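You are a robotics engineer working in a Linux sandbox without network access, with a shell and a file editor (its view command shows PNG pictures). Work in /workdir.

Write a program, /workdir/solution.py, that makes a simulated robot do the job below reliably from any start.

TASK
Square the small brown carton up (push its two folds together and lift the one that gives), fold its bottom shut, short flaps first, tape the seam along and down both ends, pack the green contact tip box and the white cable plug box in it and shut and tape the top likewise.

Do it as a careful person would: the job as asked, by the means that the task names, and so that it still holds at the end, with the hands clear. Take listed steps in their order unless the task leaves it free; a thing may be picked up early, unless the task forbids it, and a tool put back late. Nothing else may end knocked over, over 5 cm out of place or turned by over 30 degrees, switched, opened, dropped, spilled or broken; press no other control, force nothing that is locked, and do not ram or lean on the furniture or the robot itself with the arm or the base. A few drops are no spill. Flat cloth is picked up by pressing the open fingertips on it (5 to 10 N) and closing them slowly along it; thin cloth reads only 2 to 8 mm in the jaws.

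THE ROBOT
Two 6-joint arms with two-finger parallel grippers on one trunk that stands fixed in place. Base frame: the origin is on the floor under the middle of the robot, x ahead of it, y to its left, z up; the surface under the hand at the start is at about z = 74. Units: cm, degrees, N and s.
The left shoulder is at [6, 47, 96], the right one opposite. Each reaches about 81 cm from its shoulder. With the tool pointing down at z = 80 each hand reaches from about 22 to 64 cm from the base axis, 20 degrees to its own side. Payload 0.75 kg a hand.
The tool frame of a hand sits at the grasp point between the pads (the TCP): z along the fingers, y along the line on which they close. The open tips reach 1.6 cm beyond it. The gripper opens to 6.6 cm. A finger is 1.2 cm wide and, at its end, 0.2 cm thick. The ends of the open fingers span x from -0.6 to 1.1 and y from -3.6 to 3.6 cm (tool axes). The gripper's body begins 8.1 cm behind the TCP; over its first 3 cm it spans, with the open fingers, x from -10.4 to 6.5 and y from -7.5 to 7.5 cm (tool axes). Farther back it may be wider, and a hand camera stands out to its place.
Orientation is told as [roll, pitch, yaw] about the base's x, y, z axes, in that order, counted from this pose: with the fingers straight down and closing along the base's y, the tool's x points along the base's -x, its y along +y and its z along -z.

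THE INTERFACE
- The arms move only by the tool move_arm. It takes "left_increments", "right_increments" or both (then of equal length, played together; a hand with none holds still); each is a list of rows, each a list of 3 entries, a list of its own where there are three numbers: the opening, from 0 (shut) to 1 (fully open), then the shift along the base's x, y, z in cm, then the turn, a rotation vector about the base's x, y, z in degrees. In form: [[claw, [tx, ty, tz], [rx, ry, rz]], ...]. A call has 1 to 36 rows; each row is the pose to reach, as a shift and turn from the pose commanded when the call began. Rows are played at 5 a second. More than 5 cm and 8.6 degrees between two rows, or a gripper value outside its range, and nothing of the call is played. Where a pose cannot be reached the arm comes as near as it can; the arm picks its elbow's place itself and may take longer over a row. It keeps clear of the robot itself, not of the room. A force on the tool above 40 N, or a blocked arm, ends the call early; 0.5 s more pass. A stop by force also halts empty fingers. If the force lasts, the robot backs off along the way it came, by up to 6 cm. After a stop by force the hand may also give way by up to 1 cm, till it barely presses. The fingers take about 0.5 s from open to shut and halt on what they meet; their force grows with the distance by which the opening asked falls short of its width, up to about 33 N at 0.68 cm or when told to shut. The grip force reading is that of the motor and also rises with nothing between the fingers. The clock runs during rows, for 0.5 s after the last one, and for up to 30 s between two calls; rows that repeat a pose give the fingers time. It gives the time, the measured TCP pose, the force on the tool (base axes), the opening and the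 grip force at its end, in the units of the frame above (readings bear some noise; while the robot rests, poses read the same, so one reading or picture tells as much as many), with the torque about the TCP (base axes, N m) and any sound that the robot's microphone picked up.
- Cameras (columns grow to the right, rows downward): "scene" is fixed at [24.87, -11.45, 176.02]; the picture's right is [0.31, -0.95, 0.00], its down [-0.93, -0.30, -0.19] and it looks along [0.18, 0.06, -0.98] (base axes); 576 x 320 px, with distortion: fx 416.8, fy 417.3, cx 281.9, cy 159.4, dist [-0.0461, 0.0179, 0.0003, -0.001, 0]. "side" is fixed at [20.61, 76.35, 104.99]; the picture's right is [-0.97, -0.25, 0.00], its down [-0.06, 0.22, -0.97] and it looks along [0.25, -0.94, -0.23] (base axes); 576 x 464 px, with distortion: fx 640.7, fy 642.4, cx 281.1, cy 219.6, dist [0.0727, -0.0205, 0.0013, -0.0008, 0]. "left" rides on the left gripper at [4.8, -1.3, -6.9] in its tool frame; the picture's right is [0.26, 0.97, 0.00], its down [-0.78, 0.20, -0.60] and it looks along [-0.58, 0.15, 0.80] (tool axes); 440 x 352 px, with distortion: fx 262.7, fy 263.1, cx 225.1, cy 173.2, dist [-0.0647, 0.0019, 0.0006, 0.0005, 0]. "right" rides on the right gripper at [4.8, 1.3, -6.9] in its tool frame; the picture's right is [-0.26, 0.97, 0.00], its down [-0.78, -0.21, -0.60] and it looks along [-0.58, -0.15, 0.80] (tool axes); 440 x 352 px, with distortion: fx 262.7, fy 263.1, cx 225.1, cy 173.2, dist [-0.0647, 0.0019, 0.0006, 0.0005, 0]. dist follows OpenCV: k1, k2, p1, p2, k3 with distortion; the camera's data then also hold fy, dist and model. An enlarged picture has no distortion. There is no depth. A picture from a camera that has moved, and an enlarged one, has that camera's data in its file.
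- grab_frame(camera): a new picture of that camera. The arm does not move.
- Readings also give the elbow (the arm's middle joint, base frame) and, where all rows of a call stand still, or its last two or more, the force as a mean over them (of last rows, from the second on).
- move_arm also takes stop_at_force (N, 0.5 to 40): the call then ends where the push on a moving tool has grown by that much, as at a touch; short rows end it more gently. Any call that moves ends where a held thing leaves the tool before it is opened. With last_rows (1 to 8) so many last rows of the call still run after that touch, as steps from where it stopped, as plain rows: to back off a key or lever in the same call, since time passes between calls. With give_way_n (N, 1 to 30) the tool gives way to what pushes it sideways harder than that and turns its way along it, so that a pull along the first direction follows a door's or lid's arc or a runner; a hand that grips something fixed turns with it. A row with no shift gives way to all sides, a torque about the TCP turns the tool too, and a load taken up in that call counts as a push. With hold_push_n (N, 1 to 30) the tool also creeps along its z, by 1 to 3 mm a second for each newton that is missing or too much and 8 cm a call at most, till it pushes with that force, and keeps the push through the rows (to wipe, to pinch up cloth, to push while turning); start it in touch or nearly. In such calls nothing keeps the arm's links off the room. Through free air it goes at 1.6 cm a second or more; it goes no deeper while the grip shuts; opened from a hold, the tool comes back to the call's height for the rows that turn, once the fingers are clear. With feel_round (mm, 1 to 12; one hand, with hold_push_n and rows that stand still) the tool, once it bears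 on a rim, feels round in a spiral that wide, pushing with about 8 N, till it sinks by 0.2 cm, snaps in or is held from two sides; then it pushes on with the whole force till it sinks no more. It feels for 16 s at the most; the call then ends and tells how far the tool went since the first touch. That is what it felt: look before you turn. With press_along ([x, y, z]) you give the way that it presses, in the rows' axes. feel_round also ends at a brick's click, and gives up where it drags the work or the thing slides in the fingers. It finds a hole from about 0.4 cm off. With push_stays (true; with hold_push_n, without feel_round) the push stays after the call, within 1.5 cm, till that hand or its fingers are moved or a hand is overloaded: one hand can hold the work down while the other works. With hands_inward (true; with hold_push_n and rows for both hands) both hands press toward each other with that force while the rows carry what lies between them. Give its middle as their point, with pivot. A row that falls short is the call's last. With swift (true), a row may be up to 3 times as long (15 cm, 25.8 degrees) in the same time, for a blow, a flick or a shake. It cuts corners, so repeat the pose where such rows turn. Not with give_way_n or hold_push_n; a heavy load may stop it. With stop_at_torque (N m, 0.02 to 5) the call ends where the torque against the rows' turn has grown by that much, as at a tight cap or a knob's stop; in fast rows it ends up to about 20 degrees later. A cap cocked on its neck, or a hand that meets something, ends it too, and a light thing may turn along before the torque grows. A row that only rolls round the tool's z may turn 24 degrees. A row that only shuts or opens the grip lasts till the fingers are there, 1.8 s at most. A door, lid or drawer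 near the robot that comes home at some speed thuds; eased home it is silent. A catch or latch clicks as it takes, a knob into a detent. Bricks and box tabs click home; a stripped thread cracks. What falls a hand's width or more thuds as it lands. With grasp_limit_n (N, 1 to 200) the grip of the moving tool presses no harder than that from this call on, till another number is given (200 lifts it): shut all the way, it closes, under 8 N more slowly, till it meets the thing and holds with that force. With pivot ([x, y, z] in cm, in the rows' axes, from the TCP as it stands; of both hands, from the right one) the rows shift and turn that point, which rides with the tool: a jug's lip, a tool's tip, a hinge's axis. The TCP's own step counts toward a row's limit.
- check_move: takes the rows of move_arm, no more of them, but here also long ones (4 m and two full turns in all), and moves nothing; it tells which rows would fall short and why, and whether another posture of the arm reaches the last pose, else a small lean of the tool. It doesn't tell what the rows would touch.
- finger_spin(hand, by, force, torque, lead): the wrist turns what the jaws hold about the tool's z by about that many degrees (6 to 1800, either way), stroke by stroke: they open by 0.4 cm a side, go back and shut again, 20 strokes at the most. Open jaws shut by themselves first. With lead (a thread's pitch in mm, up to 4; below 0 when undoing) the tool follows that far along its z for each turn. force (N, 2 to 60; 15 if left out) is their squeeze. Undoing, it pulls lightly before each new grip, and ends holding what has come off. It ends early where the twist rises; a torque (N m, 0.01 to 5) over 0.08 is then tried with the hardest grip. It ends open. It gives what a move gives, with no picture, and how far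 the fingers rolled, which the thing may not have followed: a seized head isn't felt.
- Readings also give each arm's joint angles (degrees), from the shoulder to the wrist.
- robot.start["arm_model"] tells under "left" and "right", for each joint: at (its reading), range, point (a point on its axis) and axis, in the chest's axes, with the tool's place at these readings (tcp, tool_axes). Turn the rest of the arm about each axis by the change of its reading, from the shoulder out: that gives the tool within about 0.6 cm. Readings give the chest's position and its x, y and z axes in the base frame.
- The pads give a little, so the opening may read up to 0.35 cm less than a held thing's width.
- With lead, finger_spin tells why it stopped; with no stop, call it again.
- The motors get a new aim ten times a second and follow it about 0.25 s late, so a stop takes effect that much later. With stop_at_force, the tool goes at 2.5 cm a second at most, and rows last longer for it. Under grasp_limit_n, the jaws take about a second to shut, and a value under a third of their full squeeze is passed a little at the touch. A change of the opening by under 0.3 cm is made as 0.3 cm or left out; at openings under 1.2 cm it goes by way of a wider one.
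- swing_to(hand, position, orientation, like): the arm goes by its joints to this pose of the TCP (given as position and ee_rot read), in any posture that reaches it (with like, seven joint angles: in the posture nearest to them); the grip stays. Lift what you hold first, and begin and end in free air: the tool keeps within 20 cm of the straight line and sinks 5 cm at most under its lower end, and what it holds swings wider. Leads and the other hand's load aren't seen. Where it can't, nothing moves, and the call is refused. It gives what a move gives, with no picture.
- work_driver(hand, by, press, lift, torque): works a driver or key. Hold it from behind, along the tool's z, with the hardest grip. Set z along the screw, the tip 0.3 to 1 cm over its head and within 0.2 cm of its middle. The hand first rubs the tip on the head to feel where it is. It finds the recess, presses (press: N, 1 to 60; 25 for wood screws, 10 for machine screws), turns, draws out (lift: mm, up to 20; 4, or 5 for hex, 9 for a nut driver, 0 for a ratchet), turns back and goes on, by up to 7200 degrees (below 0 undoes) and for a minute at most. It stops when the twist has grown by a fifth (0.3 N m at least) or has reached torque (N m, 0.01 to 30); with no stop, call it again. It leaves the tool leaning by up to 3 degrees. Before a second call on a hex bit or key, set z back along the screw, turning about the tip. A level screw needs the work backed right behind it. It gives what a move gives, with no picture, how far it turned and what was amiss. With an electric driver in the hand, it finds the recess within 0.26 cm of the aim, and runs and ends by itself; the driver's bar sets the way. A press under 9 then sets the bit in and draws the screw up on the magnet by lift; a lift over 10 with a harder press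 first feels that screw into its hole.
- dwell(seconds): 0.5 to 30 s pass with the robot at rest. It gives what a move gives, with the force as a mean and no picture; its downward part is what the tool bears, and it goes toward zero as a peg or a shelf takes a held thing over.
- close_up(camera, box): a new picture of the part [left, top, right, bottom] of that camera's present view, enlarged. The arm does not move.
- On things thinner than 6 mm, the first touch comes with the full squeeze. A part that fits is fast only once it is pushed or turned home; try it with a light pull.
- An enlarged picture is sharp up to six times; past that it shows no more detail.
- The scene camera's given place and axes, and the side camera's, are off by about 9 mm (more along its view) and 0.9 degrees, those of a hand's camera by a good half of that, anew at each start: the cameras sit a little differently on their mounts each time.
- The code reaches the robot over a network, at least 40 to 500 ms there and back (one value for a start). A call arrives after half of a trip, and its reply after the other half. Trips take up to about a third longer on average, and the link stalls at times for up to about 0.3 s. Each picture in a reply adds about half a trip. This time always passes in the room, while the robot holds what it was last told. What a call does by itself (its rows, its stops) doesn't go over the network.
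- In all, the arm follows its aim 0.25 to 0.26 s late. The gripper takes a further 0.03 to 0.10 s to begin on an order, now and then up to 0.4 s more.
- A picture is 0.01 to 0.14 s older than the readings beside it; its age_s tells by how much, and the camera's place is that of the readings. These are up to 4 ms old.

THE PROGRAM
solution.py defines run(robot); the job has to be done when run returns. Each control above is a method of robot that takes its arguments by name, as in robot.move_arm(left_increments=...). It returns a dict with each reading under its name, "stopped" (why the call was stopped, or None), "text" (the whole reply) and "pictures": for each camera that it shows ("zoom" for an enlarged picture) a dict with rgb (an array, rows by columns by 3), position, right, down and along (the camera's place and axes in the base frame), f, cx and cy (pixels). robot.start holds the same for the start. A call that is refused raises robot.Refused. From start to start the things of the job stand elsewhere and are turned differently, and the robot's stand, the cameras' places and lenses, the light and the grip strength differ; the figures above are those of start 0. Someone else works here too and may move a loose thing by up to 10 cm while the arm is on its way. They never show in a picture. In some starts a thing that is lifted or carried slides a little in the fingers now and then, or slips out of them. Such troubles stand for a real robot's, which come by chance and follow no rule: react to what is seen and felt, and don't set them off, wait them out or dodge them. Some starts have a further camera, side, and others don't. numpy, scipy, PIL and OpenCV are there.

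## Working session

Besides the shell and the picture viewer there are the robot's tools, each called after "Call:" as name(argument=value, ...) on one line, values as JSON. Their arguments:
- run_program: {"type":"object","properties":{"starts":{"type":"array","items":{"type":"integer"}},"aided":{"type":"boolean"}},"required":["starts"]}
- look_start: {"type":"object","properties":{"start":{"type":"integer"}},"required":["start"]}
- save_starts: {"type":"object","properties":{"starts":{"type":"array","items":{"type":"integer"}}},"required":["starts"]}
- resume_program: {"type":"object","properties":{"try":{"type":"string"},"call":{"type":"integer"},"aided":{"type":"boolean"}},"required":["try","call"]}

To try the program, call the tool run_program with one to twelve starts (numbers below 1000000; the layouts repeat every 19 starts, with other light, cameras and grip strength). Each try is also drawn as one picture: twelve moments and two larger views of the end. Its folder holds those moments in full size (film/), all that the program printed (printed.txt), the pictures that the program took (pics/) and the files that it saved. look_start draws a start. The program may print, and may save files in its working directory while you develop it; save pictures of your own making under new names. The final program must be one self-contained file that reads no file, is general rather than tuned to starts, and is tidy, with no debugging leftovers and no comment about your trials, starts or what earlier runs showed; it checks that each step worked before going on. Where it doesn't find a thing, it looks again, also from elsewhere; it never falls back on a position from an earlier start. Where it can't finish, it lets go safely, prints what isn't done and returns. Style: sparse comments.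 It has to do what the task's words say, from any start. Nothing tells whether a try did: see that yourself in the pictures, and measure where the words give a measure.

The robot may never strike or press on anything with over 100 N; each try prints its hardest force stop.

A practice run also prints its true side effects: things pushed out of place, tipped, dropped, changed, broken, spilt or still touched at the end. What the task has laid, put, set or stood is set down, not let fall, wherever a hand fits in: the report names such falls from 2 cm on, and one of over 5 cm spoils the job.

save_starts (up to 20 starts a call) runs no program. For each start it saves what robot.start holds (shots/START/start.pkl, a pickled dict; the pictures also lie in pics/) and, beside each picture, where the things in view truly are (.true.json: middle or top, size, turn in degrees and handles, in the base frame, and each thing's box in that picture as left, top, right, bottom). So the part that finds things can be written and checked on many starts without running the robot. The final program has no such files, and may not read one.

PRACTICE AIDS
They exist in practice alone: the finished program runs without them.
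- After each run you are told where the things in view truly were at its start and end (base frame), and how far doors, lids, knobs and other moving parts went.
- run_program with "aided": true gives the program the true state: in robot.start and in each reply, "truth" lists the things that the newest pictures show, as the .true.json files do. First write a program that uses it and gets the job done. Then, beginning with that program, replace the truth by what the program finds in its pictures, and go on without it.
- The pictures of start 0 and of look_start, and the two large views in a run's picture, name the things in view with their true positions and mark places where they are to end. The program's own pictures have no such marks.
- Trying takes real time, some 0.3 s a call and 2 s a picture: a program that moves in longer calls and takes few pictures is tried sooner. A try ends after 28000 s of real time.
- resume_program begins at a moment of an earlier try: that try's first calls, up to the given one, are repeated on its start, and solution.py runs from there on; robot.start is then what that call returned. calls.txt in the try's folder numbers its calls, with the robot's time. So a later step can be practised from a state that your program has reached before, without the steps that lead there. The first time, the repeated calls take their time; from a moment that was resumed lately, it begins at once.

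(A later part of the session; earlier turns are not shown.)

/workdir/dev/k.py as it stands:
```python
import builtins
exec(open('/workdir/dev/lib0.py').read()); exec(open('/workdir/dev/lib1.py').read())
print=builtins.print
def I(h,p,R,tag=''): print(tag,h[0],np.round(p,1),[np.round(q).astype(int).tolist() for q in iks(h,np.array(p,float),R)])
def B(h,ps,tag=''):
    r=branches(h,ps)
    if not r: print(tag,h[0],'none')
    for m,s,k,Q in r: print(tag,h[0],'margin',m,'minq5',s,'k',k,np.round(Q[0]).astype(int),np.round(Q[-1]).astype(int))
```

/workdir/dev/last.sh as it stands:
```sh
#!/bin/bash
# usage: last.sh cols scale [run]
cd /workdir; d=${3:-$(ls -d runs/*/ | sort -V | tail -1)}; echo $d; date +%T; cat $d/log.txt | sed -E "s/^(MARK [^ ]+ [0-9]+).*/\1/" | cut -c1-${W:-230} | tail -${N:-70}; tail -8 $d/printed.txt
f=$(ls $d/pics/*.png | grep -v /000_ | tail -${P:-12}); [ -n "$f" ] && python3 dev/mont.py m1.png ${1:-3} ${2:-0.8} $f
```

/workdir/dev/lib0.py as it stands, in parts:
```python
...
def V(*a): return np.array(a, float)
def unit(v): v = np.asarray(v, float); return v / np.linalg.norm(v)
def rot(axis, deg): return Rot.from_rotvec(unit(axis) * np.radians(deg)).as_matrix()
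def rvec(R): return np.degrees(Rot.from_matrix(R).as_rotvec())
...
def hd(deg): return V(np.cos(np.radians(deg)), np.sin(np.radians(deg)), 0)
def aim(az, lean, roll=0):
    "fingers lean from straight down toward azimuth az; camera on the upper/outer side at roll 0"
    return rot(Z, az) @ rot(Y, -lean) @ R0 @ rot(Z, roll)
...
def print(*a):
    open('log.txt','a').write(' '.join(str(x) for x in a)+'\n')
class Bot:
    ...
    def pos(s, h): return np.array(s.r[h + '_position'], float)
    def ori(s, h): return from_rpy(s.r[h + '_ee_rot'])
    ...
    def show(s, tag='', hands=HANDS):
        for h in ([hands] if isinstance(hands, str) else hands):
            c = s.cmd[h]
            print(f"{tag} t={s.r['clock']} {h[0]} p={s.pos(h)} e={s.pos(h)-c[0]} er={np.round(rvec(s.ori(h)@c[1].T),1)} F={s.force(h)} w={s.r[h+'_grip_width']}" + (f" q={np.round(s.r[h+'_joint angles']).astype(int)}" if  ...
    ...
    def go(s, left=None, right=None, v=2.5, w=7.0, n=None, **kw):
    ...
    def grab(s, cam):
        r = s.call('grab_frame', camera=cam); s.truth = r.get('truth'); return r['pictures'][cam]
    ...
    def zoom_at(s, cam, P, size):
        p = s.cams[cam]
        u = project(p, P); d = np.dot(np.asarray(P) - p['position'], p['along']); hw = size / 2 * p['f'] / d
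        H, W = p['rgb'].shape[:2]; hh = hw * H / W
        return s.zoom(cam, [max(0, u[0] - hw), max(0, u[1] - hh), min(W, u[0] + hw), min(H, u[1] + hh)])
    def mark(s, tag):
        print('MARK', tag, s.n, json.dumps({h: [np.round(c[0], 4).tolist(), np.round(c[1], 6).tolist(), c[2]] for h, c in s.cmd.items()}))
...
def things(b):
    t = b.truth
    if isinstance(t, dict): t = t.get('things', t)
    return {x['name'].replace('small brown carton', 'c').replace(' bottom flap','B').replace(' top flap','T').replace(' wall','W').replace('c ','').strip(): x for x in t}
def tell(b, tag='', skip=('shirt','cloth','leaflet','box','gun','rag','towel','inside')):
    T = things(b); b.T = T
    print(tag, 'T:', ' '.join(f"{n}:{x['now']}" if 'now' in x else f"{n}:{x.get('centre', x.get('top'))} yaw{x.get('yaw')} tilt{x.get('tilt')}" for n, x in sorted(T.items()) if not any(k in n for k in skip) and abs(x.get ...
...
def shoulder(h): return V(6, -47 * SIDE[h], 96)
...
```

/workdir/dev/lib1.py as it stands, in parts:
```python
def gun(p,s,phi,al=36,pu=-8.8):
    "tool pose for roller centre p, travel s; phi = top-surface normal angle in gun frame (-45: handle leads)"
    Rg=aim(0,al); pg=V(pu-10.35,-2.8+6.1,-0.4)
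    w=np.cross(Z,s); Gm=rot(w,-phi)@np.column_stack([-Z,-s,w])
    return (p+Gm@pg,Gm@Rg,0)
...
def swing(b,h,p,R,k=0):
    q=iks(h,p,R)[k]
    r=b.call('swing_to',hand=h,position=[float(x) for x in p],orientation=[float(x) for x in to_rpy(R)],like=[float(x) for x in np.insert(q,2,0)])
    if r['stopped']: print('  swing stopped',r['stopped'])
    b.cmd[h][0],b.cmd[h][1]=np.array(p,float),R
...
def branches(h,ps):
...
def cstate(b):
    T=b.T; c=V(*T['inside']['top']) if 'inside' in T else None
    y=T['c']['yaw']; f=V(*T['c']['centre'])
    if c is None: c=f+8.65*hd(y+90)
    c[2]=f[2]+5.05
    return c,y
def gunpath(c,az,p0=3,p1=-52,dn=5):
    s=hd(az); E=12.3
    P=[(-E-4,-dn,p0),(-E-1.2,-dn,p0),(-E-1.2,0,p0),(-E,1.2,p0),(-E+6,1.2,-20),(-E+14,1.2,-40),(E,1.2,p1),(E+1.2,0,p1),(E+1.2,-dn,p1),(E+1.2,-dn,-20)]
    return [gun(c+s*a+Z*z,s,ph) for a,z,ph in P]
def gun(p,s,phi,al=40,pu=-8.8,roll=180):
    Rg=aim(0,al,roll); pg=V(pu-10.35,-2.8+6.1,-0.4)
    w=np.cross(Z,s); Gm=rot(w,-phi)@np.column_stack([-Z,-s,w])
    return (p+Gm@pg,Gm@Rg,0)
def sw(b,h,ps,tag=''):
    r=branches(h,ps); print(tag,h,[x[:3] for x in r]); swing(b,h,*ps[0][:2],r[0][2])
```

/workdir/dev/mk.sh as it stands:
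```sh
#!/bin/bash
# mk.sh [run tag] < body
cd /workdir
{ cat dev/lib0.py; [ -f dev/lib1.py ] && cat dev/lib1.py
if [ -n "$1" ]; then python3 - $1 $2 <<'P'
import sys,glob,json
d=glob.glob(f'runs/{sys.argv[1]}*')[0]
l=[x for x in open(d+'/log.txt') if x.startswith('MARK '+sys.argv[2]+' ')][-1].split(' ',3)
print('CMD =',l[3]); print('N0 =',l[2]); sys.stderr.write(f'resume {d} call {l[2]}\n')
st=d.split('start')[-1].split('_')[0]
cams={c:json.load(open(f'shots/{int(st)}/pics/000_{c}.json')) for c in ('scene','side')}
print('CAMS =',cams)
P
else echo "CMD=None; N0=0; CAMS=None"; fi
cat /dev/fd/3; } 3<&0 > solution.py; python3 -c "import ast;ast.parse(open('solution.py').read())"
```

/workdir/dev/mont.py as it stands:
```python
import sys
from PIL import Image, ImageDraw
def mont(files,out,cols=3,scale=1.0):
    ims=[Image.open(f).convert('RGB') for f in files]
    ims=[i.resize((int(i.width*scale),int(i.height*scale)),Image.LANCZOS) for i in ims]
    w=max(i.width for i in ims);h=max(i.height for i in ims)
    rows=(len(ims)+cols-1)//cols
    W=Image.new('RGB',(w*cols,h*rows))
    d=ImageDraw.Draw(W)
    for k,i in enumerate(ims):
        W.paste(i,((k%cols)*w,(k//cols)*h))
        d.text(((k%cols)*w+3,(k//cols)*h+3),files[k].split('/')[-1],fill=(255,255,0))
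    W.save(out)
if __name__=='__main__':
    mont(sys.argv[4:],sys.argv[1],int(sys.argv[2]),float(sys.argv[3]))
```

View /workdir/m1.png

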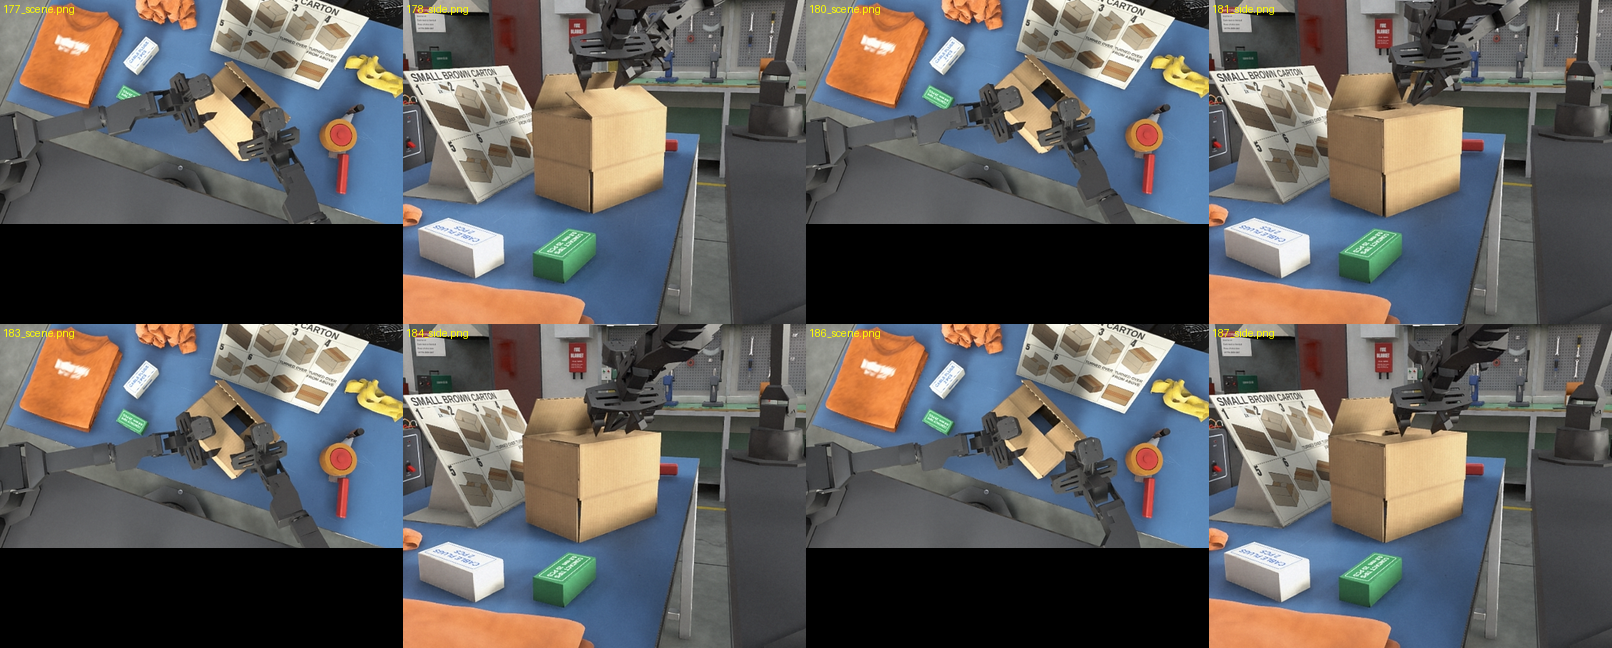

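```bash
cd /workdir; dev/mk.sh 022 ratchet <<'E'
def run(robot):
    b=Bot(robot)
    c=V(39.6,-5.2,92.65); y=-95
    def A(c,y,side,phi,g,back=0,dz=0,lean=75):
        a=hd(y); u=hd(y+90); M=rot(a,phi*side); R=aim(y,lean)
        return (c+side*8.55*u+M@(-9.3*a+Z*6-R[:,2]*back)+Z*dz,M@R,g)
    b.go(right=(b.pos('right')+V(-3,-8,2),))
    b.go(left=[A(c,y,1,55,0,dz=-.5),A(c,y,1,78,0)],w=4); b.show('twist','left'); b.grab('scene'); tell(b)
    b.go(left=A(c,y,1,40,0),w=4); b.go(left=A(c,y,1,40,0.3),n=2); b.go(left=[A(c,y,1,40,0.3,7),(V(38,22,104),aim(-60,50),1)]); b.grab('scene'); tell(b)
    c,y=cstate(b); c[2]=87.6
    def Q(c,yaw,g,up=0): 
        R=aim(yaw,0); return (c+hd(yaw-90)*8.7+Z*(12.2+up),R,g)
    c1=V(42,-9,90.5); y1=-50
    W=[Q(c,y,0.6,6),Q(c,y,0.6)]; W2=[Q(c+Z*3,y,0)]+[Q(c+Z*3+(c1-c-Z*3)*t,y+(y1-y)*t,0) for t in np.linspace(.1,1,10)]
    sw(b,'right',W+W2)
    b.go(right=W); b.go(right=(None,None,0),n=3); b.go(right=W2)
    b.go(right=Q(V(42,-9,87.6),y1,0),v=0.8); b.go(right=(None,None,0.6),n=3)
    b.go(right=[(b.cmd['right'][0]+V(0,0,6),),(V(34,-32,106),)])
    b.grab('scene'); tell(b); c,y=cstate(b); print(c,y)
    b.mark('yawed')
    ps=[A(c,y,-1,0,.7,7),A(c,y,-1,0,.7)]+[A(c,y,-1,t,0) for t in (20,40,60,78,60,40)]
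    sw(b,'left',ps); b.go(left=ps[:2]); b.go(left=(None,None,0),n=3)
    b.go(left=ps[2:6],w=4); b.show('twist','left'); b.grab('scene'); tell(b)
    b.go(left=ps[6:],w=4); b.go(left=(None,None,0.3),n=2); b.go(left=A(c,y,-1,40,.3,7)); b.go(left=(b.cmd['left'][0]+V(0,5,6),))
    b.grab('scene'); tell(b); c,y=cstate(b); print(c,y)
    b.mark('creased')
    f=hd(y); l=hd(y+90)
    def Rh(t,up=0,r=6.5):
        R=aim(y+90,45); t=np.radians(t); return (c+5*f-l*(8.5-r*np.sin(t))+Z*(r*np.cos(t)+up+0.3)-1.6*R[:,2],R,0)
    def Lh(t,up=0,r=6.2,s=-3):
        R=aim(y,45); t=np.radians(t); T1=c+s*f+l*(8.5-r*np.sin(t))+Z*(r*np.cos(t)+up+0.3)
        return (T1-3.45*l-1.6*R[:,2],R,1)
    tr=[(0,6),(0,0),(30,0),(50,0),(70,0),(85,0),(90,-1),(90,-1),(90,-1)]
    tl=[(10,8),(10,2),(25,0),(30,0),(40,0),(55,0),(70,0,5.8),(85,0,5.3),(90,-2.5,5.1)]
    sw(b,'left',[Lh(*t) for t in tl]); sw(b,'right',[Rh(*t) for t in tr])
    for i in (0,3,6):
        b.go(left=[Lh(*t) for t in tl[i:i+3]],right=[Rh(*t) for t in tr[i:i+3]],v=1); b.show('fold'); b.grab('scene'); tell(b); b.grab('side')
    b.go(right=[Rh(90,3),Rh(0,5)]); b.show('off'); b.grab('scene'); tell(b); b.grab('side')
    b.mark('shut')
E
```

```text
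resume runs/022_start0 call 120
```

Call:
resume_program(try="022_start0", call=120, aided=true)

```text
start 0: the program ran to its end; ended at 210 s after 39 calls; force stops 0; side effects: sp carton back bottom is still touched; sp carton front bottom is still touched; picture: runs/027_start0/film.png
truly, at the start (base frame, cm): small brown carton middle [46.1, -7.1, 74.2], turned -90.0 degrees; green contact tip box middle [40.8, 17.8, 75.7], turned 77.0 degrees; small brown carton inside top [41.7, -7.1, 82.8], turned -90.0 degrees; white cable plug box middle [56.5, 21.0, 76.2], turned -20.0 degrees; small brown carton left bottom flap middle [37.1, -3.7, 74.9], turned to 0.0 degrees (shut 90.0, open 0.0); small brown carton left wall middle [46.1, -3.6, 74.9], turned to 2.0 degrees (shut 90.0, open 0.0); small brown carton front bottom flap middle [36.8, -7.2, 74.2], turned to 0.0 degrees (shut 90.0, open 0.0); small brown carton back bottom flap middle [36.9, -24.2, 75.2], turned to 0.0 degrees (shut 90.0, open 0.0); small brown carton left top flap middle [55.1, -3.5, 74.9], turned to 0.0 degrees (shut 90.0, open 0.0); folded orange t-shirt middle [51.0, 46.6, 76.9], turned -89.0 degrees; folded orange t-shirt middle [51.6, 45.8, 74.9], turned -91.0 degrees; small brown carton back wall middle [46.3, -24.1, 75.2], turned to 178.0 degrees (shut 90.0, open 0.0); small brown carton front top flap middle [55.5, -7.1, 74.2], turned to 0.0 degrees (shut 90.0, open 0.0)
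truly, at the end (base frame, cm): small brown carton middle [36.7, -11.6, 87.6], turned -49.0 degrees; green contact tip box middle [40.7, 18.8, 75.7], turned 79.0 degrees; small brown carton inside top [43.2, -5.9, 92.1], turned -49.0 degrees; white cable plug box middle [56.5, 21.0, 76.2], turned -20.0 degrees; small brown carton left bottom flap middle [38.1, -0.2, 92.3], turned to 90.0 degrees (shut 90.0, open 0.0); small brown carton front bottom flap middle [39.9, -8.8, 92.9], turned to 87.5 degrees (shut 90.0, open 0.0); small brown carton back bottom flap middle [46.7, -3.3, 92.7], turned to 90.3 degrees (shut 90.0, open 0.0); small brown carton left wall middle [35.3, 3.1, 87.6], turned to 88.9 degrees (shut 90.0, open 0.0); small brown carton right bottom flap middle [48.5, -11.9, 92.3], turned to 90.0 degrees (shut 90.0, open 0.0); small brown carton back wall middle [50.0, -0.4, 87.6], turned to 91.1 degrees (shut 90.0, open 0.0); small brown carton right wall middle [51.3, -15.2, 87.6], turned to 88.9 degrees (shut 90.0, open 0.0); small brown carton left top flap middle [35.3, 3.1, 78.6], turned to -0.0 degrees (shut 90.0, open 0.0); small brown carton front top flap middle [36.8, -11.6, 78.3], turned to 1.4 degrees (shut 90.0, open 0.0); small brown carton back top flap middle [50.0, -0.5, 78.3], turned to 0.1 degrees (shut 90.0, open 0.0); carton leaflet middle [75.2, -23.2, 87.3], turned -93.0 degrees
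truly, parts that move: small brown carton left bottom flap turns from 90 (shut) to 0 (open) degrees: 0 at the start, 0 to 90 on the way, 90 at the end; small brown carton left wall turns from 90 (shut) to 0 (open) degrees: 2 at the start, 2 to 90.2 on the way, 88.9 at the end; small brown carton front bottom flap turns from 90 (shut) to 0 (open) degrees: 0 at the start, -2.4 to 90.3 on the way, 87.5 at the end; small brown carton back bottom flap turns from 90 (shut) to 0 (open) degrees: 0 at the start, 0 to 90.3 on the way, 90.3 at the end; small brown carton left top flap turns from 90 (shut) to 0 (open) degrees: 0 at the start, 0 to 0 on the way, -0 at the end; small brown carton back wall turns from 90 (shut) to 0 (open) degrees: 178 at the start, 89.8 to 178 on the way, 91.1 at the end; small brown carton front top flap turns from 90 (shut) to 0 (open) degrees: 0 at the start, -2.1 to 3 on the way, 1.4 at the end; small brown carton right bottom flap turns from 90 (shut) to 0 (open) degrees: 85.9 at the start, 85.9 to 90 on the way, 90 at the end
```

```bash
cd /workdir; P=12 dev/last.sh 4 0.7
```

```text
runs/027_start0/
23:37:44
twist t=154.7 l p=[43.16  3.8  93.52] e=[ 0.08 -0.03 -0.38] er=[0.3 1.4 0.3] F=[ 0.8 -0.9  3.3] w=0.26
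 T: backB:73.5 backT:1.5 c:[32.4, -6.3, 87.7] yaw-89.0 tilt90 frontB:-1.3 frontT:-0.7 leftB:88.7 leftW:89.5 rightB:88.9 rightW:89.5
 T: backB:35.4 c:[31.9, -6.0, 87.6] yaw-88.0 tilt90 frontB:-1.3 frontT:1.0 leftB:85.5 leftW:89.7 rightB:86.3 rightW:89.7
 right [(25, 89, 0)]
 T: backB:34.9 backT:0.7 c:[34.3, -14.1, 87.6] yaw-53.0 tilt90 frontB:1.1 leftB:85.5 leftW:89.7 rightB:86.2 rightW:89.7
[41.2  -8.8  92.65] -53.0
MARK yawed 135
 left [(41, 27, 0), (-91, 27, 1)]
twist t=189.6 l p=[33.35 -3.1  94.41] e=[-0.11 -0.11  0.51] er=[ 0.8 -2.5 -0.6] F=[-0.5 -0.3  9.6] w=0.35
 T: backB:33.5 c:[37.1, -13.2, 88.5] yaw-48.0 tilt92 frontB:69.3 leftB:88.5 leftW:90.2 rightB:88.7 rightW:90.2
 T: backB:33.5 backT:1.4 c:[36.2, -11.9, 87.6] yaw-51.0 tilt90 frontB:35.0 frontT:1.1 leftB:85.8 leftW:90.0 rightB:85.9 rightW:90.0
[42.9  -6.4  92.65] -51.0
MARK creased 145
 left [(41, 19, 0)]
 right [(58, 12, 0), (3, 12, 1)]
fold t=203.4 l p=[42.33 -1.5  99.43] e=[ 0.14  0.16 -0.27] er=[0.7 0.4 0.2] F=[ 2.  -0.9  3. ] w=6.55
fold t=203.4 r p=[ 40.62 -14.64  98.95] e=[-0.47 -0.34 -0.76] er=[-0.9  0.9 -0.1] F=[-3.7 -3.4 -0.1] w=0.0
 T: backB:33.5 backT:1.4 c:[36.2, -11.9, 87.6] yaw-51.0 tilt90 frontB:35.0 frontT:1.1 leftB:85.8 leftW:90.0 rightB:85.9 rightW:90.0
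fold t=205.8 l p=[41.01 -2.8  97.72] e=[0.73 0.41 0.08] er=[ 0.5 -0.3  0.6] F=[2.1 0.9 5.7] w=6.58
fold t=205.8 r p=[ 43.32 -12.26  95.01] e=[-0.27  0.01  0.36] er=[-0.   0.   0.1] F=[-5.1 -3.3  8. ] w=0.0
 T: backB:59.7 backT:3.6 c:[37.1, -11.3, 87.6] yaw-49.0 tilt90 frontB:90.0 frontT:-2.1 leftB:89.7 leftW:88.9 rightB:89.7 rightW:88.9
fold t=208.0 l p=[40.68 -3.76 94.33] e=[ 0.42 -0.54  2.75] er=[-1.9 -2.8 -1.2] F=[ 1.1 -3.  17. ] w=6.55
fold t=208.0 r p=[ 43.82 -11.82  94.9 ] e=[0.21 0.44 1.82] er=[ 1.6 -1.7  0.2] F=[ 0.4  0.7 15.3] w=0.0
 T: backB:90.3 backT:-1.5 c:[36.5, -11.8, 87.6] yaw-49.0 tilt90 frontB:90.3 frontT:3.0 leftB:90.0 leftW:88.9 rightB:90.0 rightW:88.9
off t=210.2 l p=[40.68 -3.81 94.34] e=[ 0.42 -0.59  2.76] er=[-2.2 -2.9 -1.1] F=[ 0.9 -2.  18.4] w=6.55
off t=210.2 r p=[ 38.97 -16.19 104.01] e=[ 0.41  0.16 -1.57] er=[-1.2  1.3 -0.3] F=[4.3 4.9 0.5] w=0.0
 T: backB:90.3 c:[36.7, -11.6, 87.6] yaw-49.0 tilt90 frontB:87.5 frontT:1.4 leftB:90.0 leftW:88.9 rightB:90.0 rightW:88.9
MARK shut 159
```

View /workdir/m1.png

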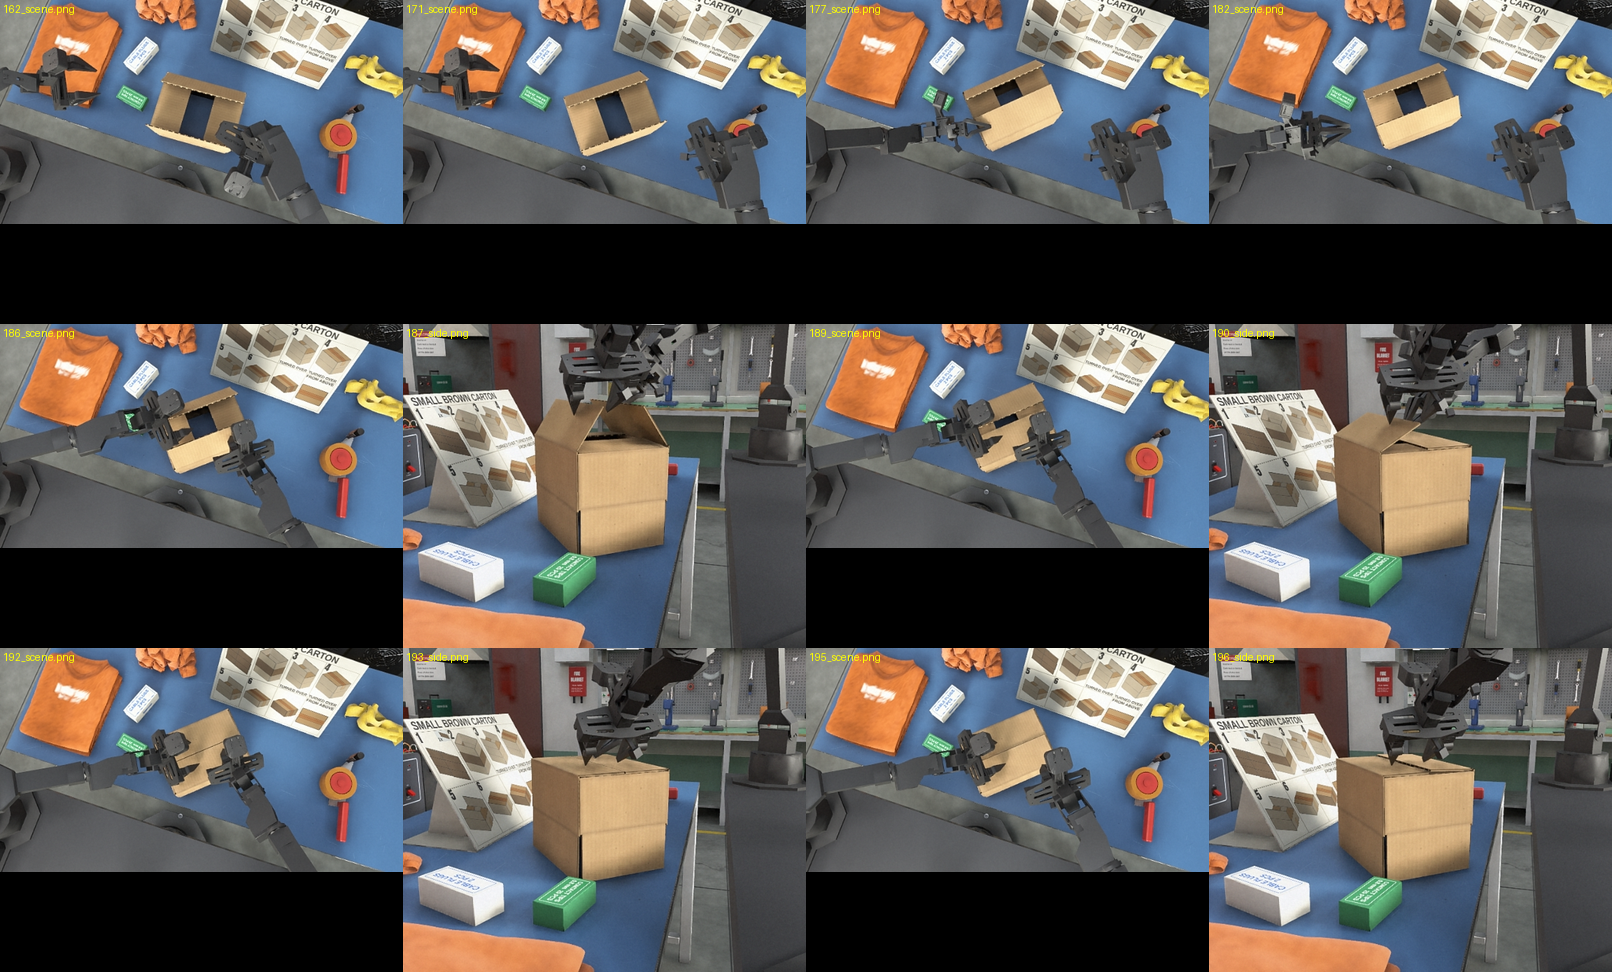

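```bash
cd /workdir
cat > /tmp/a.py <<'E'
exec(open('/workdir/dev/k.py').read())
c=V(43.2,-5.9,92.9)
for yaw in (-24,-10,0,8,18):
  for hy in (-50,-57,-70):
    I('right',V(41,hy,76),aim(yaw,25,180),f'pick {yaw} {hy}')
ps=gunpath(c,131)
B('right',ps,'path')
for p in ps: I('right',p[0],p[1])
P=V(41.1,-56.9,76); R=aim(8,25,180)
B('right',[(P,R),(P+Z*25,R),(ps[0][0]+Z*8,ps[0][1])]+ps,'all')
print(rvec(ps[0][1]@R.T))
E
python3 /tmp/a.py
```

```text
pick -24 -50 r [ 41. -50.  76.] [[1, 21, 138, -96, 10, -61], [1, 21, 138, 84, -10, 119]]
pick -24 -57 r [ 41. -57.  76.] [[-14, 21, 136, -113, 5, -58], [-14, 21, 136, 67, -5, 122]]
pick -24 -70 r [ 41. -70.  76.] [[-36, 26, 124, 44, 7, 126], [-36, 26, 124, -136, -7, -54]]
pick -10 -50 r [ 41. -50.  76.] [[-3, 20, 139, -143, 5, -31], [-3, 20, 139, 37, -5, 149]]
pick -10 -57 r [ 41. -57.  76.] [[-18, 21, 136, 123, 4, 50], [-18, 21, 136, -57, -4, -130]]
pick -10 -70 r [ 41. -70.  76.] [[-39, 27, 122, 55, 14, 99], [-39, 27, 122, -125, -14, -81]]
pick 0 -50 r [ 41. -50.  76.] [[-6, 20, 139, 144, 5, 30], [-6, 20, 139, -36, -5, -150]]
pick 0 -57 r [ 41. -57.  76.] [[-21, 22, 135, 93, 9, 68], [-21, 22, 135, -87, -9, -112]]
pick 0 -70 r [ 41. -70.  76.] [[-41, 28, 120, 54, 20, 90], [-41, 28, 120, -126, -20, -90]]
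pick 8 -50 r [ 41. -50.  76.] [[-9, 20, 138, 110, 8, 54], [-9, 20, 138, -70, -8, -126]]
pick 8 -57 r [ 41. -57.  76.] [[-23, 22, 134, 81, 13, 71], [-23, 22, 134, -99, -13, -109]]
pick 8 -70 r [ 41. -70.  76.] [[-42, 29, 118, 51, 25, 84], [-42, 29, 118, -129, -25, -96]]
pick 18 -50 r [ 41. -50.  76.] [[-12, 21, 137, 90, 12, 63], [-12, 21, 137, -90, -12, -117]]
pick 18 -57 r [ 41. -57.  76.] [[-25, 23, 132, 71, 18, 70], [-25, 23, 132, -109, -18, -110]]
pick 18 -70 r [ 41. -70.  76.] [[-44, 30, 115, 47, 30, 78], [-44, 30, 115, -133, -30, -102]]
path r none
 r [ 57.  -21.2 106.9] [[21, 14, 84, 29, 38, -34], [21, 14, 84, -151, -38, 146]]
 r [ 55.2 -19.1 106.9] [[25, 12, 86, 25, 36, -29], [25, 12, 86, -155, -36, 151]]
 r [ 55.2 -19.1 111.9] [[25, 12, 78, 21, 44, -24], [25, 12, 78, -159, -44, 156]]
 r [ 54.4 -18.2 113.1] [[26, 11, 76, 19, 46, -21], [26, 11, 76, -161, -46, 159]]
 r [ 45.4  -7.8 113.2] [[52, 10, 79, -31, 46, 14], [52, 10, 79, 149, -46, -166]]
 r [ 36.    3.  110.9] [[74, 25, 65, -57, 66, 27], [74, 25, 65, 123, -66, -153]]
 r [ 26.9  13.5 108.5] []
 r [ 26.1  14.4 107.3] []
 r [ 26.1  14.4 102.3] []
 r [ 32.4   7.2 107. ] [[76, 27, 65, -46, 59, 40], [76, 27, 65, 134, -59, -140]]
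all r none
[  86.85   43.21 -121.86]
```

```bash
cd /workdir; cat > /tmp/a.py <<'E'
exec(open('/workdir/dev/k.py').read())
def wd(p,R,h='right'): return np.linalg.norm(p-20*R[:,2]-shoulder(h))
for al,pu in ((40,-8.8),(40,-7.5),(25,-7.5)):
 for az in (125,131,140,150):
  o=[]
  for c in (V(43,-6,92.9),V(42,-11,92.9),V(40,-14,92.9)):
    s=hd(az)
    o+=[round(wd(*gun(c+13.5*s+Z*z,s,ph,al,pu)[:2]),1) for z,ph in ((0,-52),(0,-44))]+[round(wd(*gun(c-16*s+Z*0,s,3,al,pu)[:2]),1),'|']
  print(al,pu,az,*o)
E
python3 /tmp/a.py
dev/mk.sh 027 shut <<'E'
def gt(b,tag=''):
    g=[x for n,x in things(b).items() if 'gun' in n or 'tape' in n]
    print(tag,g)
    return g
def run(robot):
    b=Bot(robot); b.showq=True
    b.go(left=(b.cmd['left'][0]+V(-1.5,-6.5,0),),v=0.5); b.show('drag','left'); b.grab('scene'); tell(b); gt(b)
    Hc=V(37.1,-57.5,76.9); u=hd(8); R=aim(8,25,180); P=Hc+u*4.8-Z*0.9
    b.go(right=(b.pos('right')+V(0,-8,4),))
    swing(b,'right',P+Z*14,R,0)
    b.go(right=[(P+Z*14,R,0.8),(P,R,0.8)],v=1.5); b.show('at','right')
    b.go(right=(P,R,0),n=4); b.show('shut','right')
    b.zoom_at('scene',Hc+u*8,40); gt(b)
    b.go(right=(P+Z*14,R,0),v=1); b.show('up','right')
    b.grab('scene'); gt(b); b.grab('right')
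    b.mark('held')
E
```

```text
40 -8.8 125 65.5 64.0 49.1 | 60.7 59.3 47.0 | 57.8 56.4 44.9 |
40 -8.8 131 62.0 60.7 51.2 | 57.2 56.1 49.1 | 54.4 53.3 47.0 |
40 -8.8 140 56.5 55.7 54.5 | 51.9 51.1 52.4 | 49.2 48.4 50.3 |
40 -8.8 150 50.3 50.0 58.4 | 45.8 45.5 56.2 | 43.3 43.0 54.0 |
40 -7.5 125 64.5 63.0 48.3 | 59.7 58.3 46.2 | 56.7 55.4 44.1 |
40 -7.5 131 61.0 59.8 50.4 | 56.2 55.1 48.4 | 53.4 52.3 46.2 |
40 -7.5 140 55.6 54.8 53.8 | 50.9 50.2 51.7 | 48.2 47.5 49.5 |
40 -7.5 150 49.5 49.2 57.7 | 44.9 44.7 55.5 | 42.4 42.1 53.3 |
25 -7.5 125 59.5 58.1 43.6 | 54.6 53.3 41.5 | 51.7 50.4 39.3 |
25 -7.5 131 56.0 54.8 45.8 | 51.2 50.1 43.8 | 48.3 47.2 41.6 |
25 -7.5 140 50.6 49.8 49.5 | 45.9 45.2 47.4 | 43.1 42.4 45.2 |
25 -7.5 150 44.6 44.3 53.7 | 40.0 39.8 51.6 | 37.3 37.1 49.3 |resume runs/027_start0 call 159
```

Call:
resume_program(try="027_start0", call=159, aided=true)

```text
start 0: the program ran to its end; ended at 226 s after 10 calls; force stops 0; side effects: sp carton front bottom is still touched; sp gun is still touched; sp carton back bottom is still touched; picture: runs/028_start0/film.png
truly, at the start (base frame, cm): small brown carton middle [46.1, -7.1, 74.2], turned -90.0 degrees; green contact tip box middle [40.8, 17.8, 75.7], turned 77.0 degrees; small brown carton inside top [41.7, -7.1, 82.8], turned -90.0 degrees; white cable plug box middle [56.5, 21.0, 76.2], turned -20.0 degrees; small brown carton left bottom flap middle [37.1, -3.7, 74.9], turned to 0.0 degrees (shut 90.0, open 0.0); small brown carton left wall middle [46.1, -3.6, 74.9], turned to 2.0 degrees (shut 90.0, open 0.0); small brown carton front bottom flap middle [36.8, -7.2, 74.2], turned to 0.0 degrees (shut 90.0, open 0.0); small brown carton back bottom flap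 middle [36.9, -24.2, 75.2], turned to 0.0 degrees (shut 90.0, open 0.0); small brown carton left top flap middle [55.1, -3.5, 74.9], turned to 0.0 degrees (shut 90.0, open 0.0); folded orange t-shirt middle [51.0, 46.6, 76.9], turned -89.0 degrees; folded orange t-shirt middle [51.6, 45.8, 74.9], turned -91.0 degrees; small brown carton back wall middle [46.3, -24.1, 75.2], turned to 178.0 degrees (shut 90.0, open 0.0); small brown carton front top flap middle [55.5, -7.1, 74.2], turned to 0.0 degrees (shut 90.0, open 0.0)
truly, at the end (base frame, cm): small brown carton middle [35.9, -13.7, 87.4], turned -51.0 degrees; green contact tip box middle [40.7, 18.8, 75.7], turned 79.0 degrees; white cable plug box middle [56.5, 21.0, 76.2], turned -20.0 degrees; small brown carton front bottom flap middle [39.2, -11.1, 93.2], turned to 82.0 degrees (shut 90.0, open 0.0); red tape gun middle [44.9, -54.2, 88.6], turned 7.0 degrees; small brown carton left bottom flap middle [37.7, -2.5, 92.2], turned to 90.0 degrees (shut 90.0, open 0.0); small brown carton back bottom flap middle [46.4, -6.0, 92.6], turned to 90.3 degrees (shut 90.0, open 0.0); small brown carton right bottom flap middle [47.9, -14.5, 92.2], turned to 90.0 degrees (shut 90.0, open 0.0); small brown carton left wall middle [35.1, 1.0, 87.6], turned to 87.7 degrees (shut 90.0, open 0.0); small brown carton back wall middle [49.8, -3.2, 87.7], turned to 92.3 degrees (shut 90.0, open 0.0); small brown carton right wall middle [50.6, -17.9, 87.5], turned to 87.7 degrees (shut 90.0, open 0.0); small brown carton front top flap middle [36.7, -13.1, 78.2], turned to 12.7 degrees (shut 90.0, open 0.0); small brown carton left top flap middle [35.2, 1.0, 78.6], turned to -0.0 degrees (shut 90.0, open 0.0); small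 brown carton back top flap middle [49.8, -3.2, 78.3], turned to -0.2 degrees (shut 90.0, open 0.0); lens cloth middle [76.4, -61.6, 75.7], its own corners [[75.1, -51.6, 74.1], [80.9, -58.2, 74.1], [70.3, -71.4, 74.1], [73.0, -70.1, 76.9]], 20% lying open; carton leaflet middle [75.2, -23.2, 87.3], turned -93.0 degrees
truly, parts that move: small brown carton left bottom flap turns from 90 (shut) to 0 (open) degrees: 0 at the start, 0 to 90 on the way, 90 at the end; small brown carton left wall turns from 90 (shut) to 0 (open) degrees: 2 at the start, 2 to 90.2 on the way, 87.7 at the end; small brown carton front bottom flap turns from 90 (shut) to 0 (open) degrees: 0 at the start, -2.4 to 90.3 on the way, 82 at the end; small brown carton back bottom flap turns from 90 (shut) to 0 (open) degrees: 0 at the start, 0 to 90.3 on the way, 90.3 at the end; small brown carton left top flap turns from 90 (shut) to 0 (open) degrees: 0 at the start, 0 to 0 on the way, -0 at the end; small brown carton back wall turns from 90 (shut) to 0 (open) degrees: 178 at the start, 89.8 to 178 on the way, 92.3 at the end; small brown carton front top flap turns from 90 (shut) to 0 (open) degrees: 0 at the start, -2.1 to 12.7 on the way, 12.7 at the end; small brown carton right bottom flap turns from 90 (shut) to 0 (open) degrees: 85.9 at the start, 85.9 to 90 on the way, 90 at the end
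```

```bash
cd /workdir; W=400 P=12 dev/last.sh 2 1
```

```text
runs/028_start0/
23:40:16
drag t=213.8 l p=[39.24 -9.75 94.17] e=[ 0.48 -0.03  2.59] er=[-2.8 -1.   0.5] F=[-4.5 11.6 14.8] w=6.61 q=[ 62  36   0  71 -18  26  25]
 T: backB:90.3 c:[36.0, -13.6, 87.5] yaw-51.0 tilt89 frontB:82.0 frontT:12.0 leftB:90.0 leftW:87.7 rightB:90.0 rightW:87.7
 []
at t=221.1 r p=[ 41.85 -56.75  75.9 ] e=[-0.    0.08 -0.1 ] er=[0.2 0.2 0.4] F=[-0.1 -0.3  0.6] w=5.28 q=[-22  23   0 132  77  13  76]
shut t=222.7 r p=[ 41.99 -56.9   75.93] e=[ 0.14 -0.07 -0.07] er=[-0.4 -0.1  0.7] F=[-1.   1.   5.9] w=2.17 q=[-22  23   0 132  78  12  73]
 [{'name': 'red tape gun', 'centre': [46.3, -54.4, 77.0], 'size': [30.7, 12.5, 5.8], 'yaw': 7.0, 'tilt': 2, 'foot_top_z': [73.9, 80.1], 'handles': [[37.2, -57.3, 76.9]]}]
up t=226.2 r p=[ 40.96 -56.51  87.88] e=[-0.89  0.32 -2.12] er=[0.9 3.3 0.6] F=[ 1.   0.5 -8.9] w=2.17 q=[-22   2   0 128  22  33 133]
 [{'name': 'red tape gun', 'centre': [44.9, -54.2, 88.6], 'size': [30.7, 12.5, 5.8], 'yaw': 7.0, 'tilt': 4, 'foot_top_z': [84.7, 92.5], 'handles': [[35.8, -56.9, 88.9]]}]
MARK held 169
```

View /workdir/m1.png

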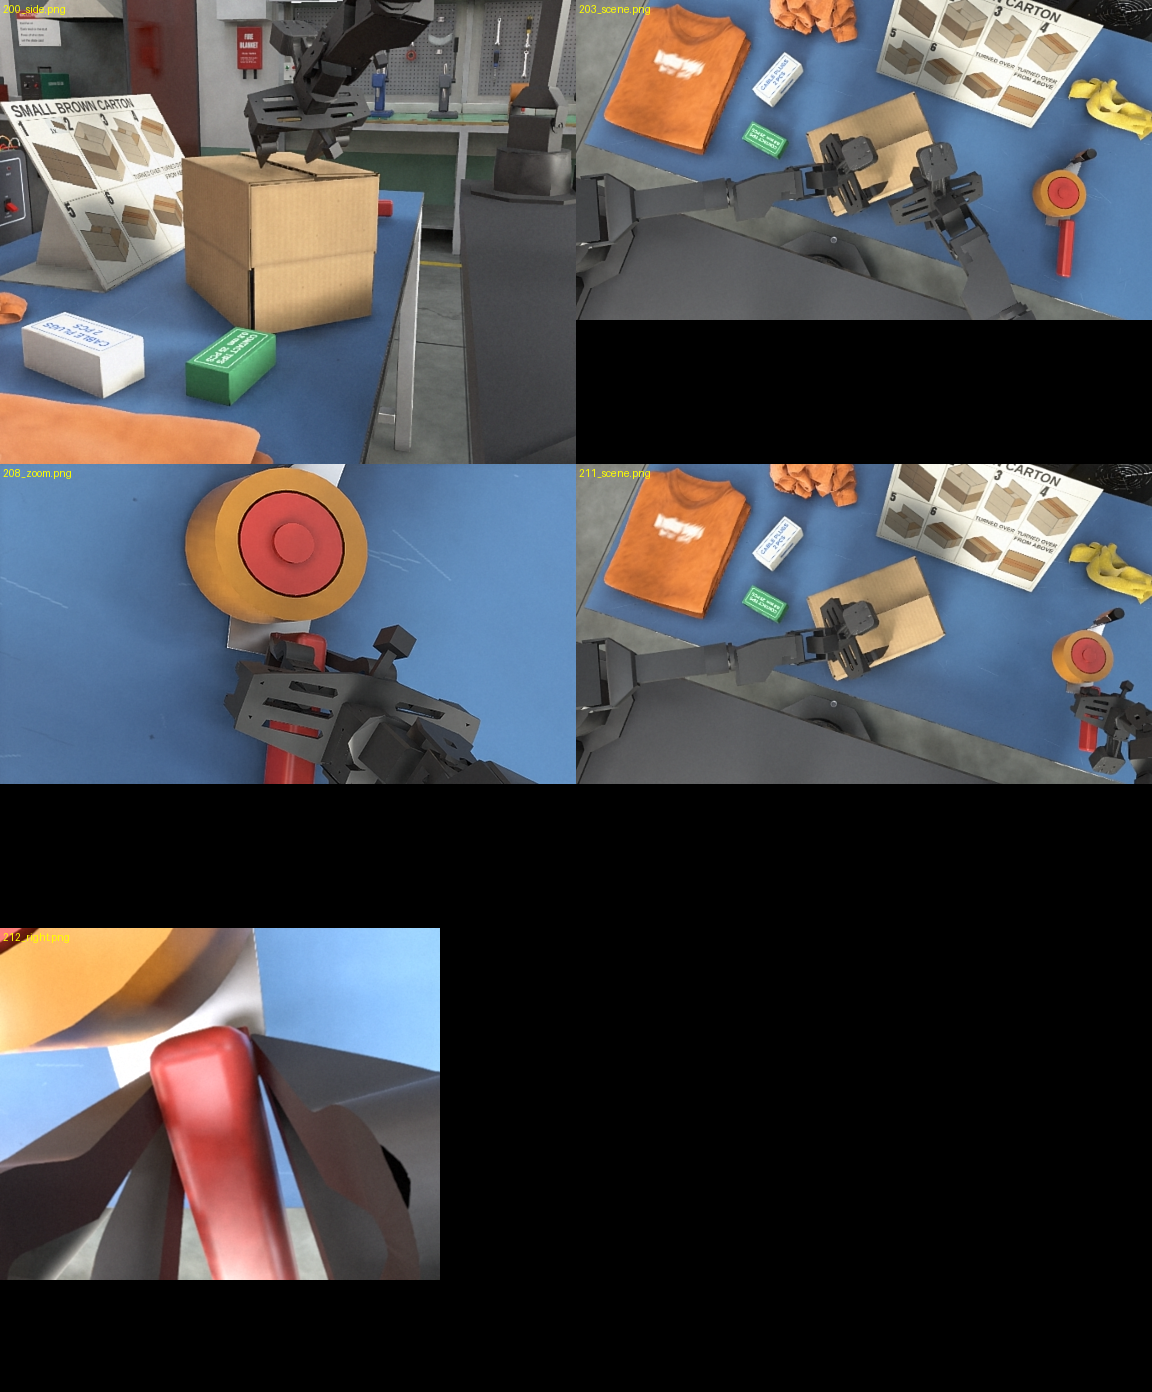

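```bash
cd /workdir; cat >> dev/lib1.py <<'E'
def gun(p,s,phi,al=25,pu=-8.0,roll=180,pw=-0.9):
    Rg=aim(0,al,roll); pg=V(pu-10.35,-2.8+6.1,pw)
    w=np.cross(Z,s); Gm=rot(w,-phi)@np.column_stack([-Z,-s,w])
    return (p+Gm@pg,Gm@Rg,0)
def gt(b,tag='',c=None,s=None,al=25):
    g=[x for n,x in things(b).items() if 'gun' in n]
    o=[x for n,x in things(b).items() if 'tape' in n and 'gun' not in n]
    if o: print(tag,o)
    if not g: return
    g=g[0]; C=V(*g['centre']); H=V(*g['handles'][0]); G=b.ori('right')@aim(0,al,180).T
    d=V(9.35,1.65,0.1)
    r=np.cross(unit(G@d),unit(C-H)); G2=Rot.from_rotvec(r).as_matrix()@G
    P=H+G2@V(23.15,-3.3,0)
    if c is not None: P=np.array([s,np.cross(Z,s),Z])@(P-c)
    print(tag,'gun',C,H,'yaw',g['yaw'],'tilt',g['tilt'],g['foot_top_z'],'dev',np.round(G.T@np.degrees(r),1),'roller',P)
    return P
E
dev/mk.sh 027 shut <<'E'
def run(robot):
    b=Bot(robot); b.showq=True
    Hc=V(37.1,-57.5,76.9); u=hd(8); R=aim(8,25,180); P=Hc+u*4.8-Z*0.9
    c=V(43.2,-5.9,92.9); s=hd(131)
    b.go(right=(b.pos('right')+V(0,-8,4),))
    swing(b,'right',P+Z*14,R,0)
    b.go(right=[(P+Z*14,R,0.8),(P,R,0.8)],v=1.5); b.grab('scene'); gt(b)
    b.go(right=(P,R,0),n=4)
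    b.go(right=(P+Z*30,R,0),v=1.5)
    def G(a,z,ph=3,w=0): return gun(c+s*a+Z*z+np.cross(Z,s)*w,s,ph)
    B=branches('right',[G(-20,2)]+gunpath(c,131)); print([(x[:3],np.round(x[3][0])) for x in B])
    swing(b,'right',*G(-22,2)[:2],B[0][2]); b.show('over','right')
    b.go(right=[G(-18,-4.5)]); b.show('pre','right'); b.grab('scene'); gt(b,'',c,s); b.grab('left'); b.grab('side')
    b.mark('pre')
    for x in [(-13.5,-4.5),(-12.5,-4.5),(-12.5,-2),(-12.5,0.5),(-11.5,1.2),(-8,0.8),(-4,0.8)]:
        b.go(right=G(*x),v=0.5); b.show(x,'right'); b.zoom_at('scene',c-s*8,36); gt(b,'',c,s); tell(b)
    b.grab('left'); b.grab('side')
    b.mark('mid')
E
```

```text
resume runs/027_start0 call 159
```

Call:
resume_program(try="027_start0", call=159, aided=true)

```text
start 0: the program ran to its end; ended at 243 s after 27 calls; force stops 0; side effects: sp carton back bottom is still touched; sp carton front bottom is still touched; sp gun is still touched; picture: runs/029_start0/film.png
truly, at the start (base frame, cm): small brown carton middle [46.1, -7.1, 74.2], turned -90.0 degrees; green contact tip box middle [40.8, 17.8, 75.7], turned 77.0 degrees; small brown carton inside top [41.7, -7.1, 82.8], turned -90.0 degrees; white cable plug box middle [56.5, 21.0, 76.2], turned -20.0 degrees; small brown carton left bottom flap middle [37.1, -3.7, 74.9], turned to 0.0 degrees (shut 90.0, open 0.0); small brown carton left wall middle [46.1, -3.6, 74.9], turned to 2.0 degrees (shut 90.0, open 0.0); small brown carton front bottom flap middle [36.8, -7.2, 74.2], turned to 0.0 degrees (shut 90.0, open 0.0); small brown carton back bottom flap middle [36.9, -24.2, 75.2], turned to 0.0 degrees (shut 90.0, open 0.0); small brown carton left top flap middle [55.1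, -3.5, 74.9], turned to 0.0 degrees (shut 90.0, open 0.0); folded orange t-shirt middle [51.0, 46.6, 76.9], turned -89.0 degrees; folded orange t-shirt middle [51.6, 45.8, 74.9], turned -91.0 degrees; small brown carton back wall middle [46.3, -24.1, 75.2], turned to 178.0 degrees (shut 90.0, open 0.0); small brown carton front top flap middle [55.5, -7.1, 74.2], turned to 0.0 degrees (shut 90.0, open 0.0)
truly, at the end (base frame, cm): small brown carton middle [34.5, -8.9, 87.6], turned -50.0 degrees; green contact tip box middle [40.7, 18.8, 75.7], turned 79.0 degrees; small brown carton inside top [41.1, -3.3, 92.1], turned -50.0 degrees; white cable plug box middle [56.5, 21.0, 76.2], turned -20.0 degrees; small brown carton front bottom flap middle [37.8, -6.1, 92.9], turned to 87.0 degrees (shut 90.0, open 0.0); small brown carton back bottom flap middle [44.6, -0.7, 92.7], turned to 90.3 degrees (shut 90.0, open 0.0); red tape gun middle [52.0, -15.2, 104.2], turned -64.0 degrees; small brown carton left bottom flap middle [36.1, 2.6, 92.3], turned to 90.0 degrees (shut 90.0, open 0.0); small brown carton right bottom flap middle [46.3, -9.4, 92.3], turned to 90.0 degrees (shut 90.0, open 0.0); small brown carton back wall middle [47.9, 2.1, 87.6], turned to 91.1 degrees (shut 90.0, open 0.0); small brown carton left wall middle [33.3, 5.9, 87.6], turned to 88.9 degrees (shut 90.0, open 0.0); small brown carton right wall middle [49.1, -12.7, 87.6], turned to 88.9 degrees (shut 90.0, open 0.0); small brown carton front top flap middle [34.5, -8.8, 78.3], turned to 1.2 degrees (shut 90.0, open 0.0); small brown carton back top flap middle [47.9, 2.1, 78.3], turned to 0.3 degrees (shut 90.0, open 0.0); small brown carton left top flap middle [33.4, 5.9, 78.6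], turned to -0.0 degrees (shut 90.0, open 0.0); carton leaflet middle [75.2, -23.2, 87.3], turned -93.0 degrees
truly, parts that move: small brown carton left bottom flap turns from 90 (shut) to 0 (open) degrees: 0 at the start, 0 to 90 on the way, 90 at the end; small brown carton left wall turns from 90 (shut) to 0 (open) degrees: 2 at the start, 2 to 88.9 on the way, 88.9 at the end; small brown carton front bottom flap turns from 90 (shut) to 0 (open) degrees: 0 at the start, 0 to 87.5 on the way, 87 at the end; small brown carton back bottom flap turns from 90 (shut) to 0 (open) degrees: 0 at the start, 0 to 90.3 on the way, 90.3 at the end; small brown carton left top flap turns from 90 (shut) to 0 (open) degrees: 0 at the start, 0 to 0 on the way, -0 at the end; small brown carton back wall turns from 90 (shut) to 0 (open) degrees: 178 at the start, 91.1 to 178 on the way, 91.1 at the end; small brown carton front top flap turns from 90 (shut) to 0 (open) degrees: 0 at the start, 0 to 1.4 on the way, 1.2 at the end; small brown carton right bottom flap turns from 90 (shut) to 0 (open) degrees: 90 at the start, 90 to 90 on the way, 90 at the end
```

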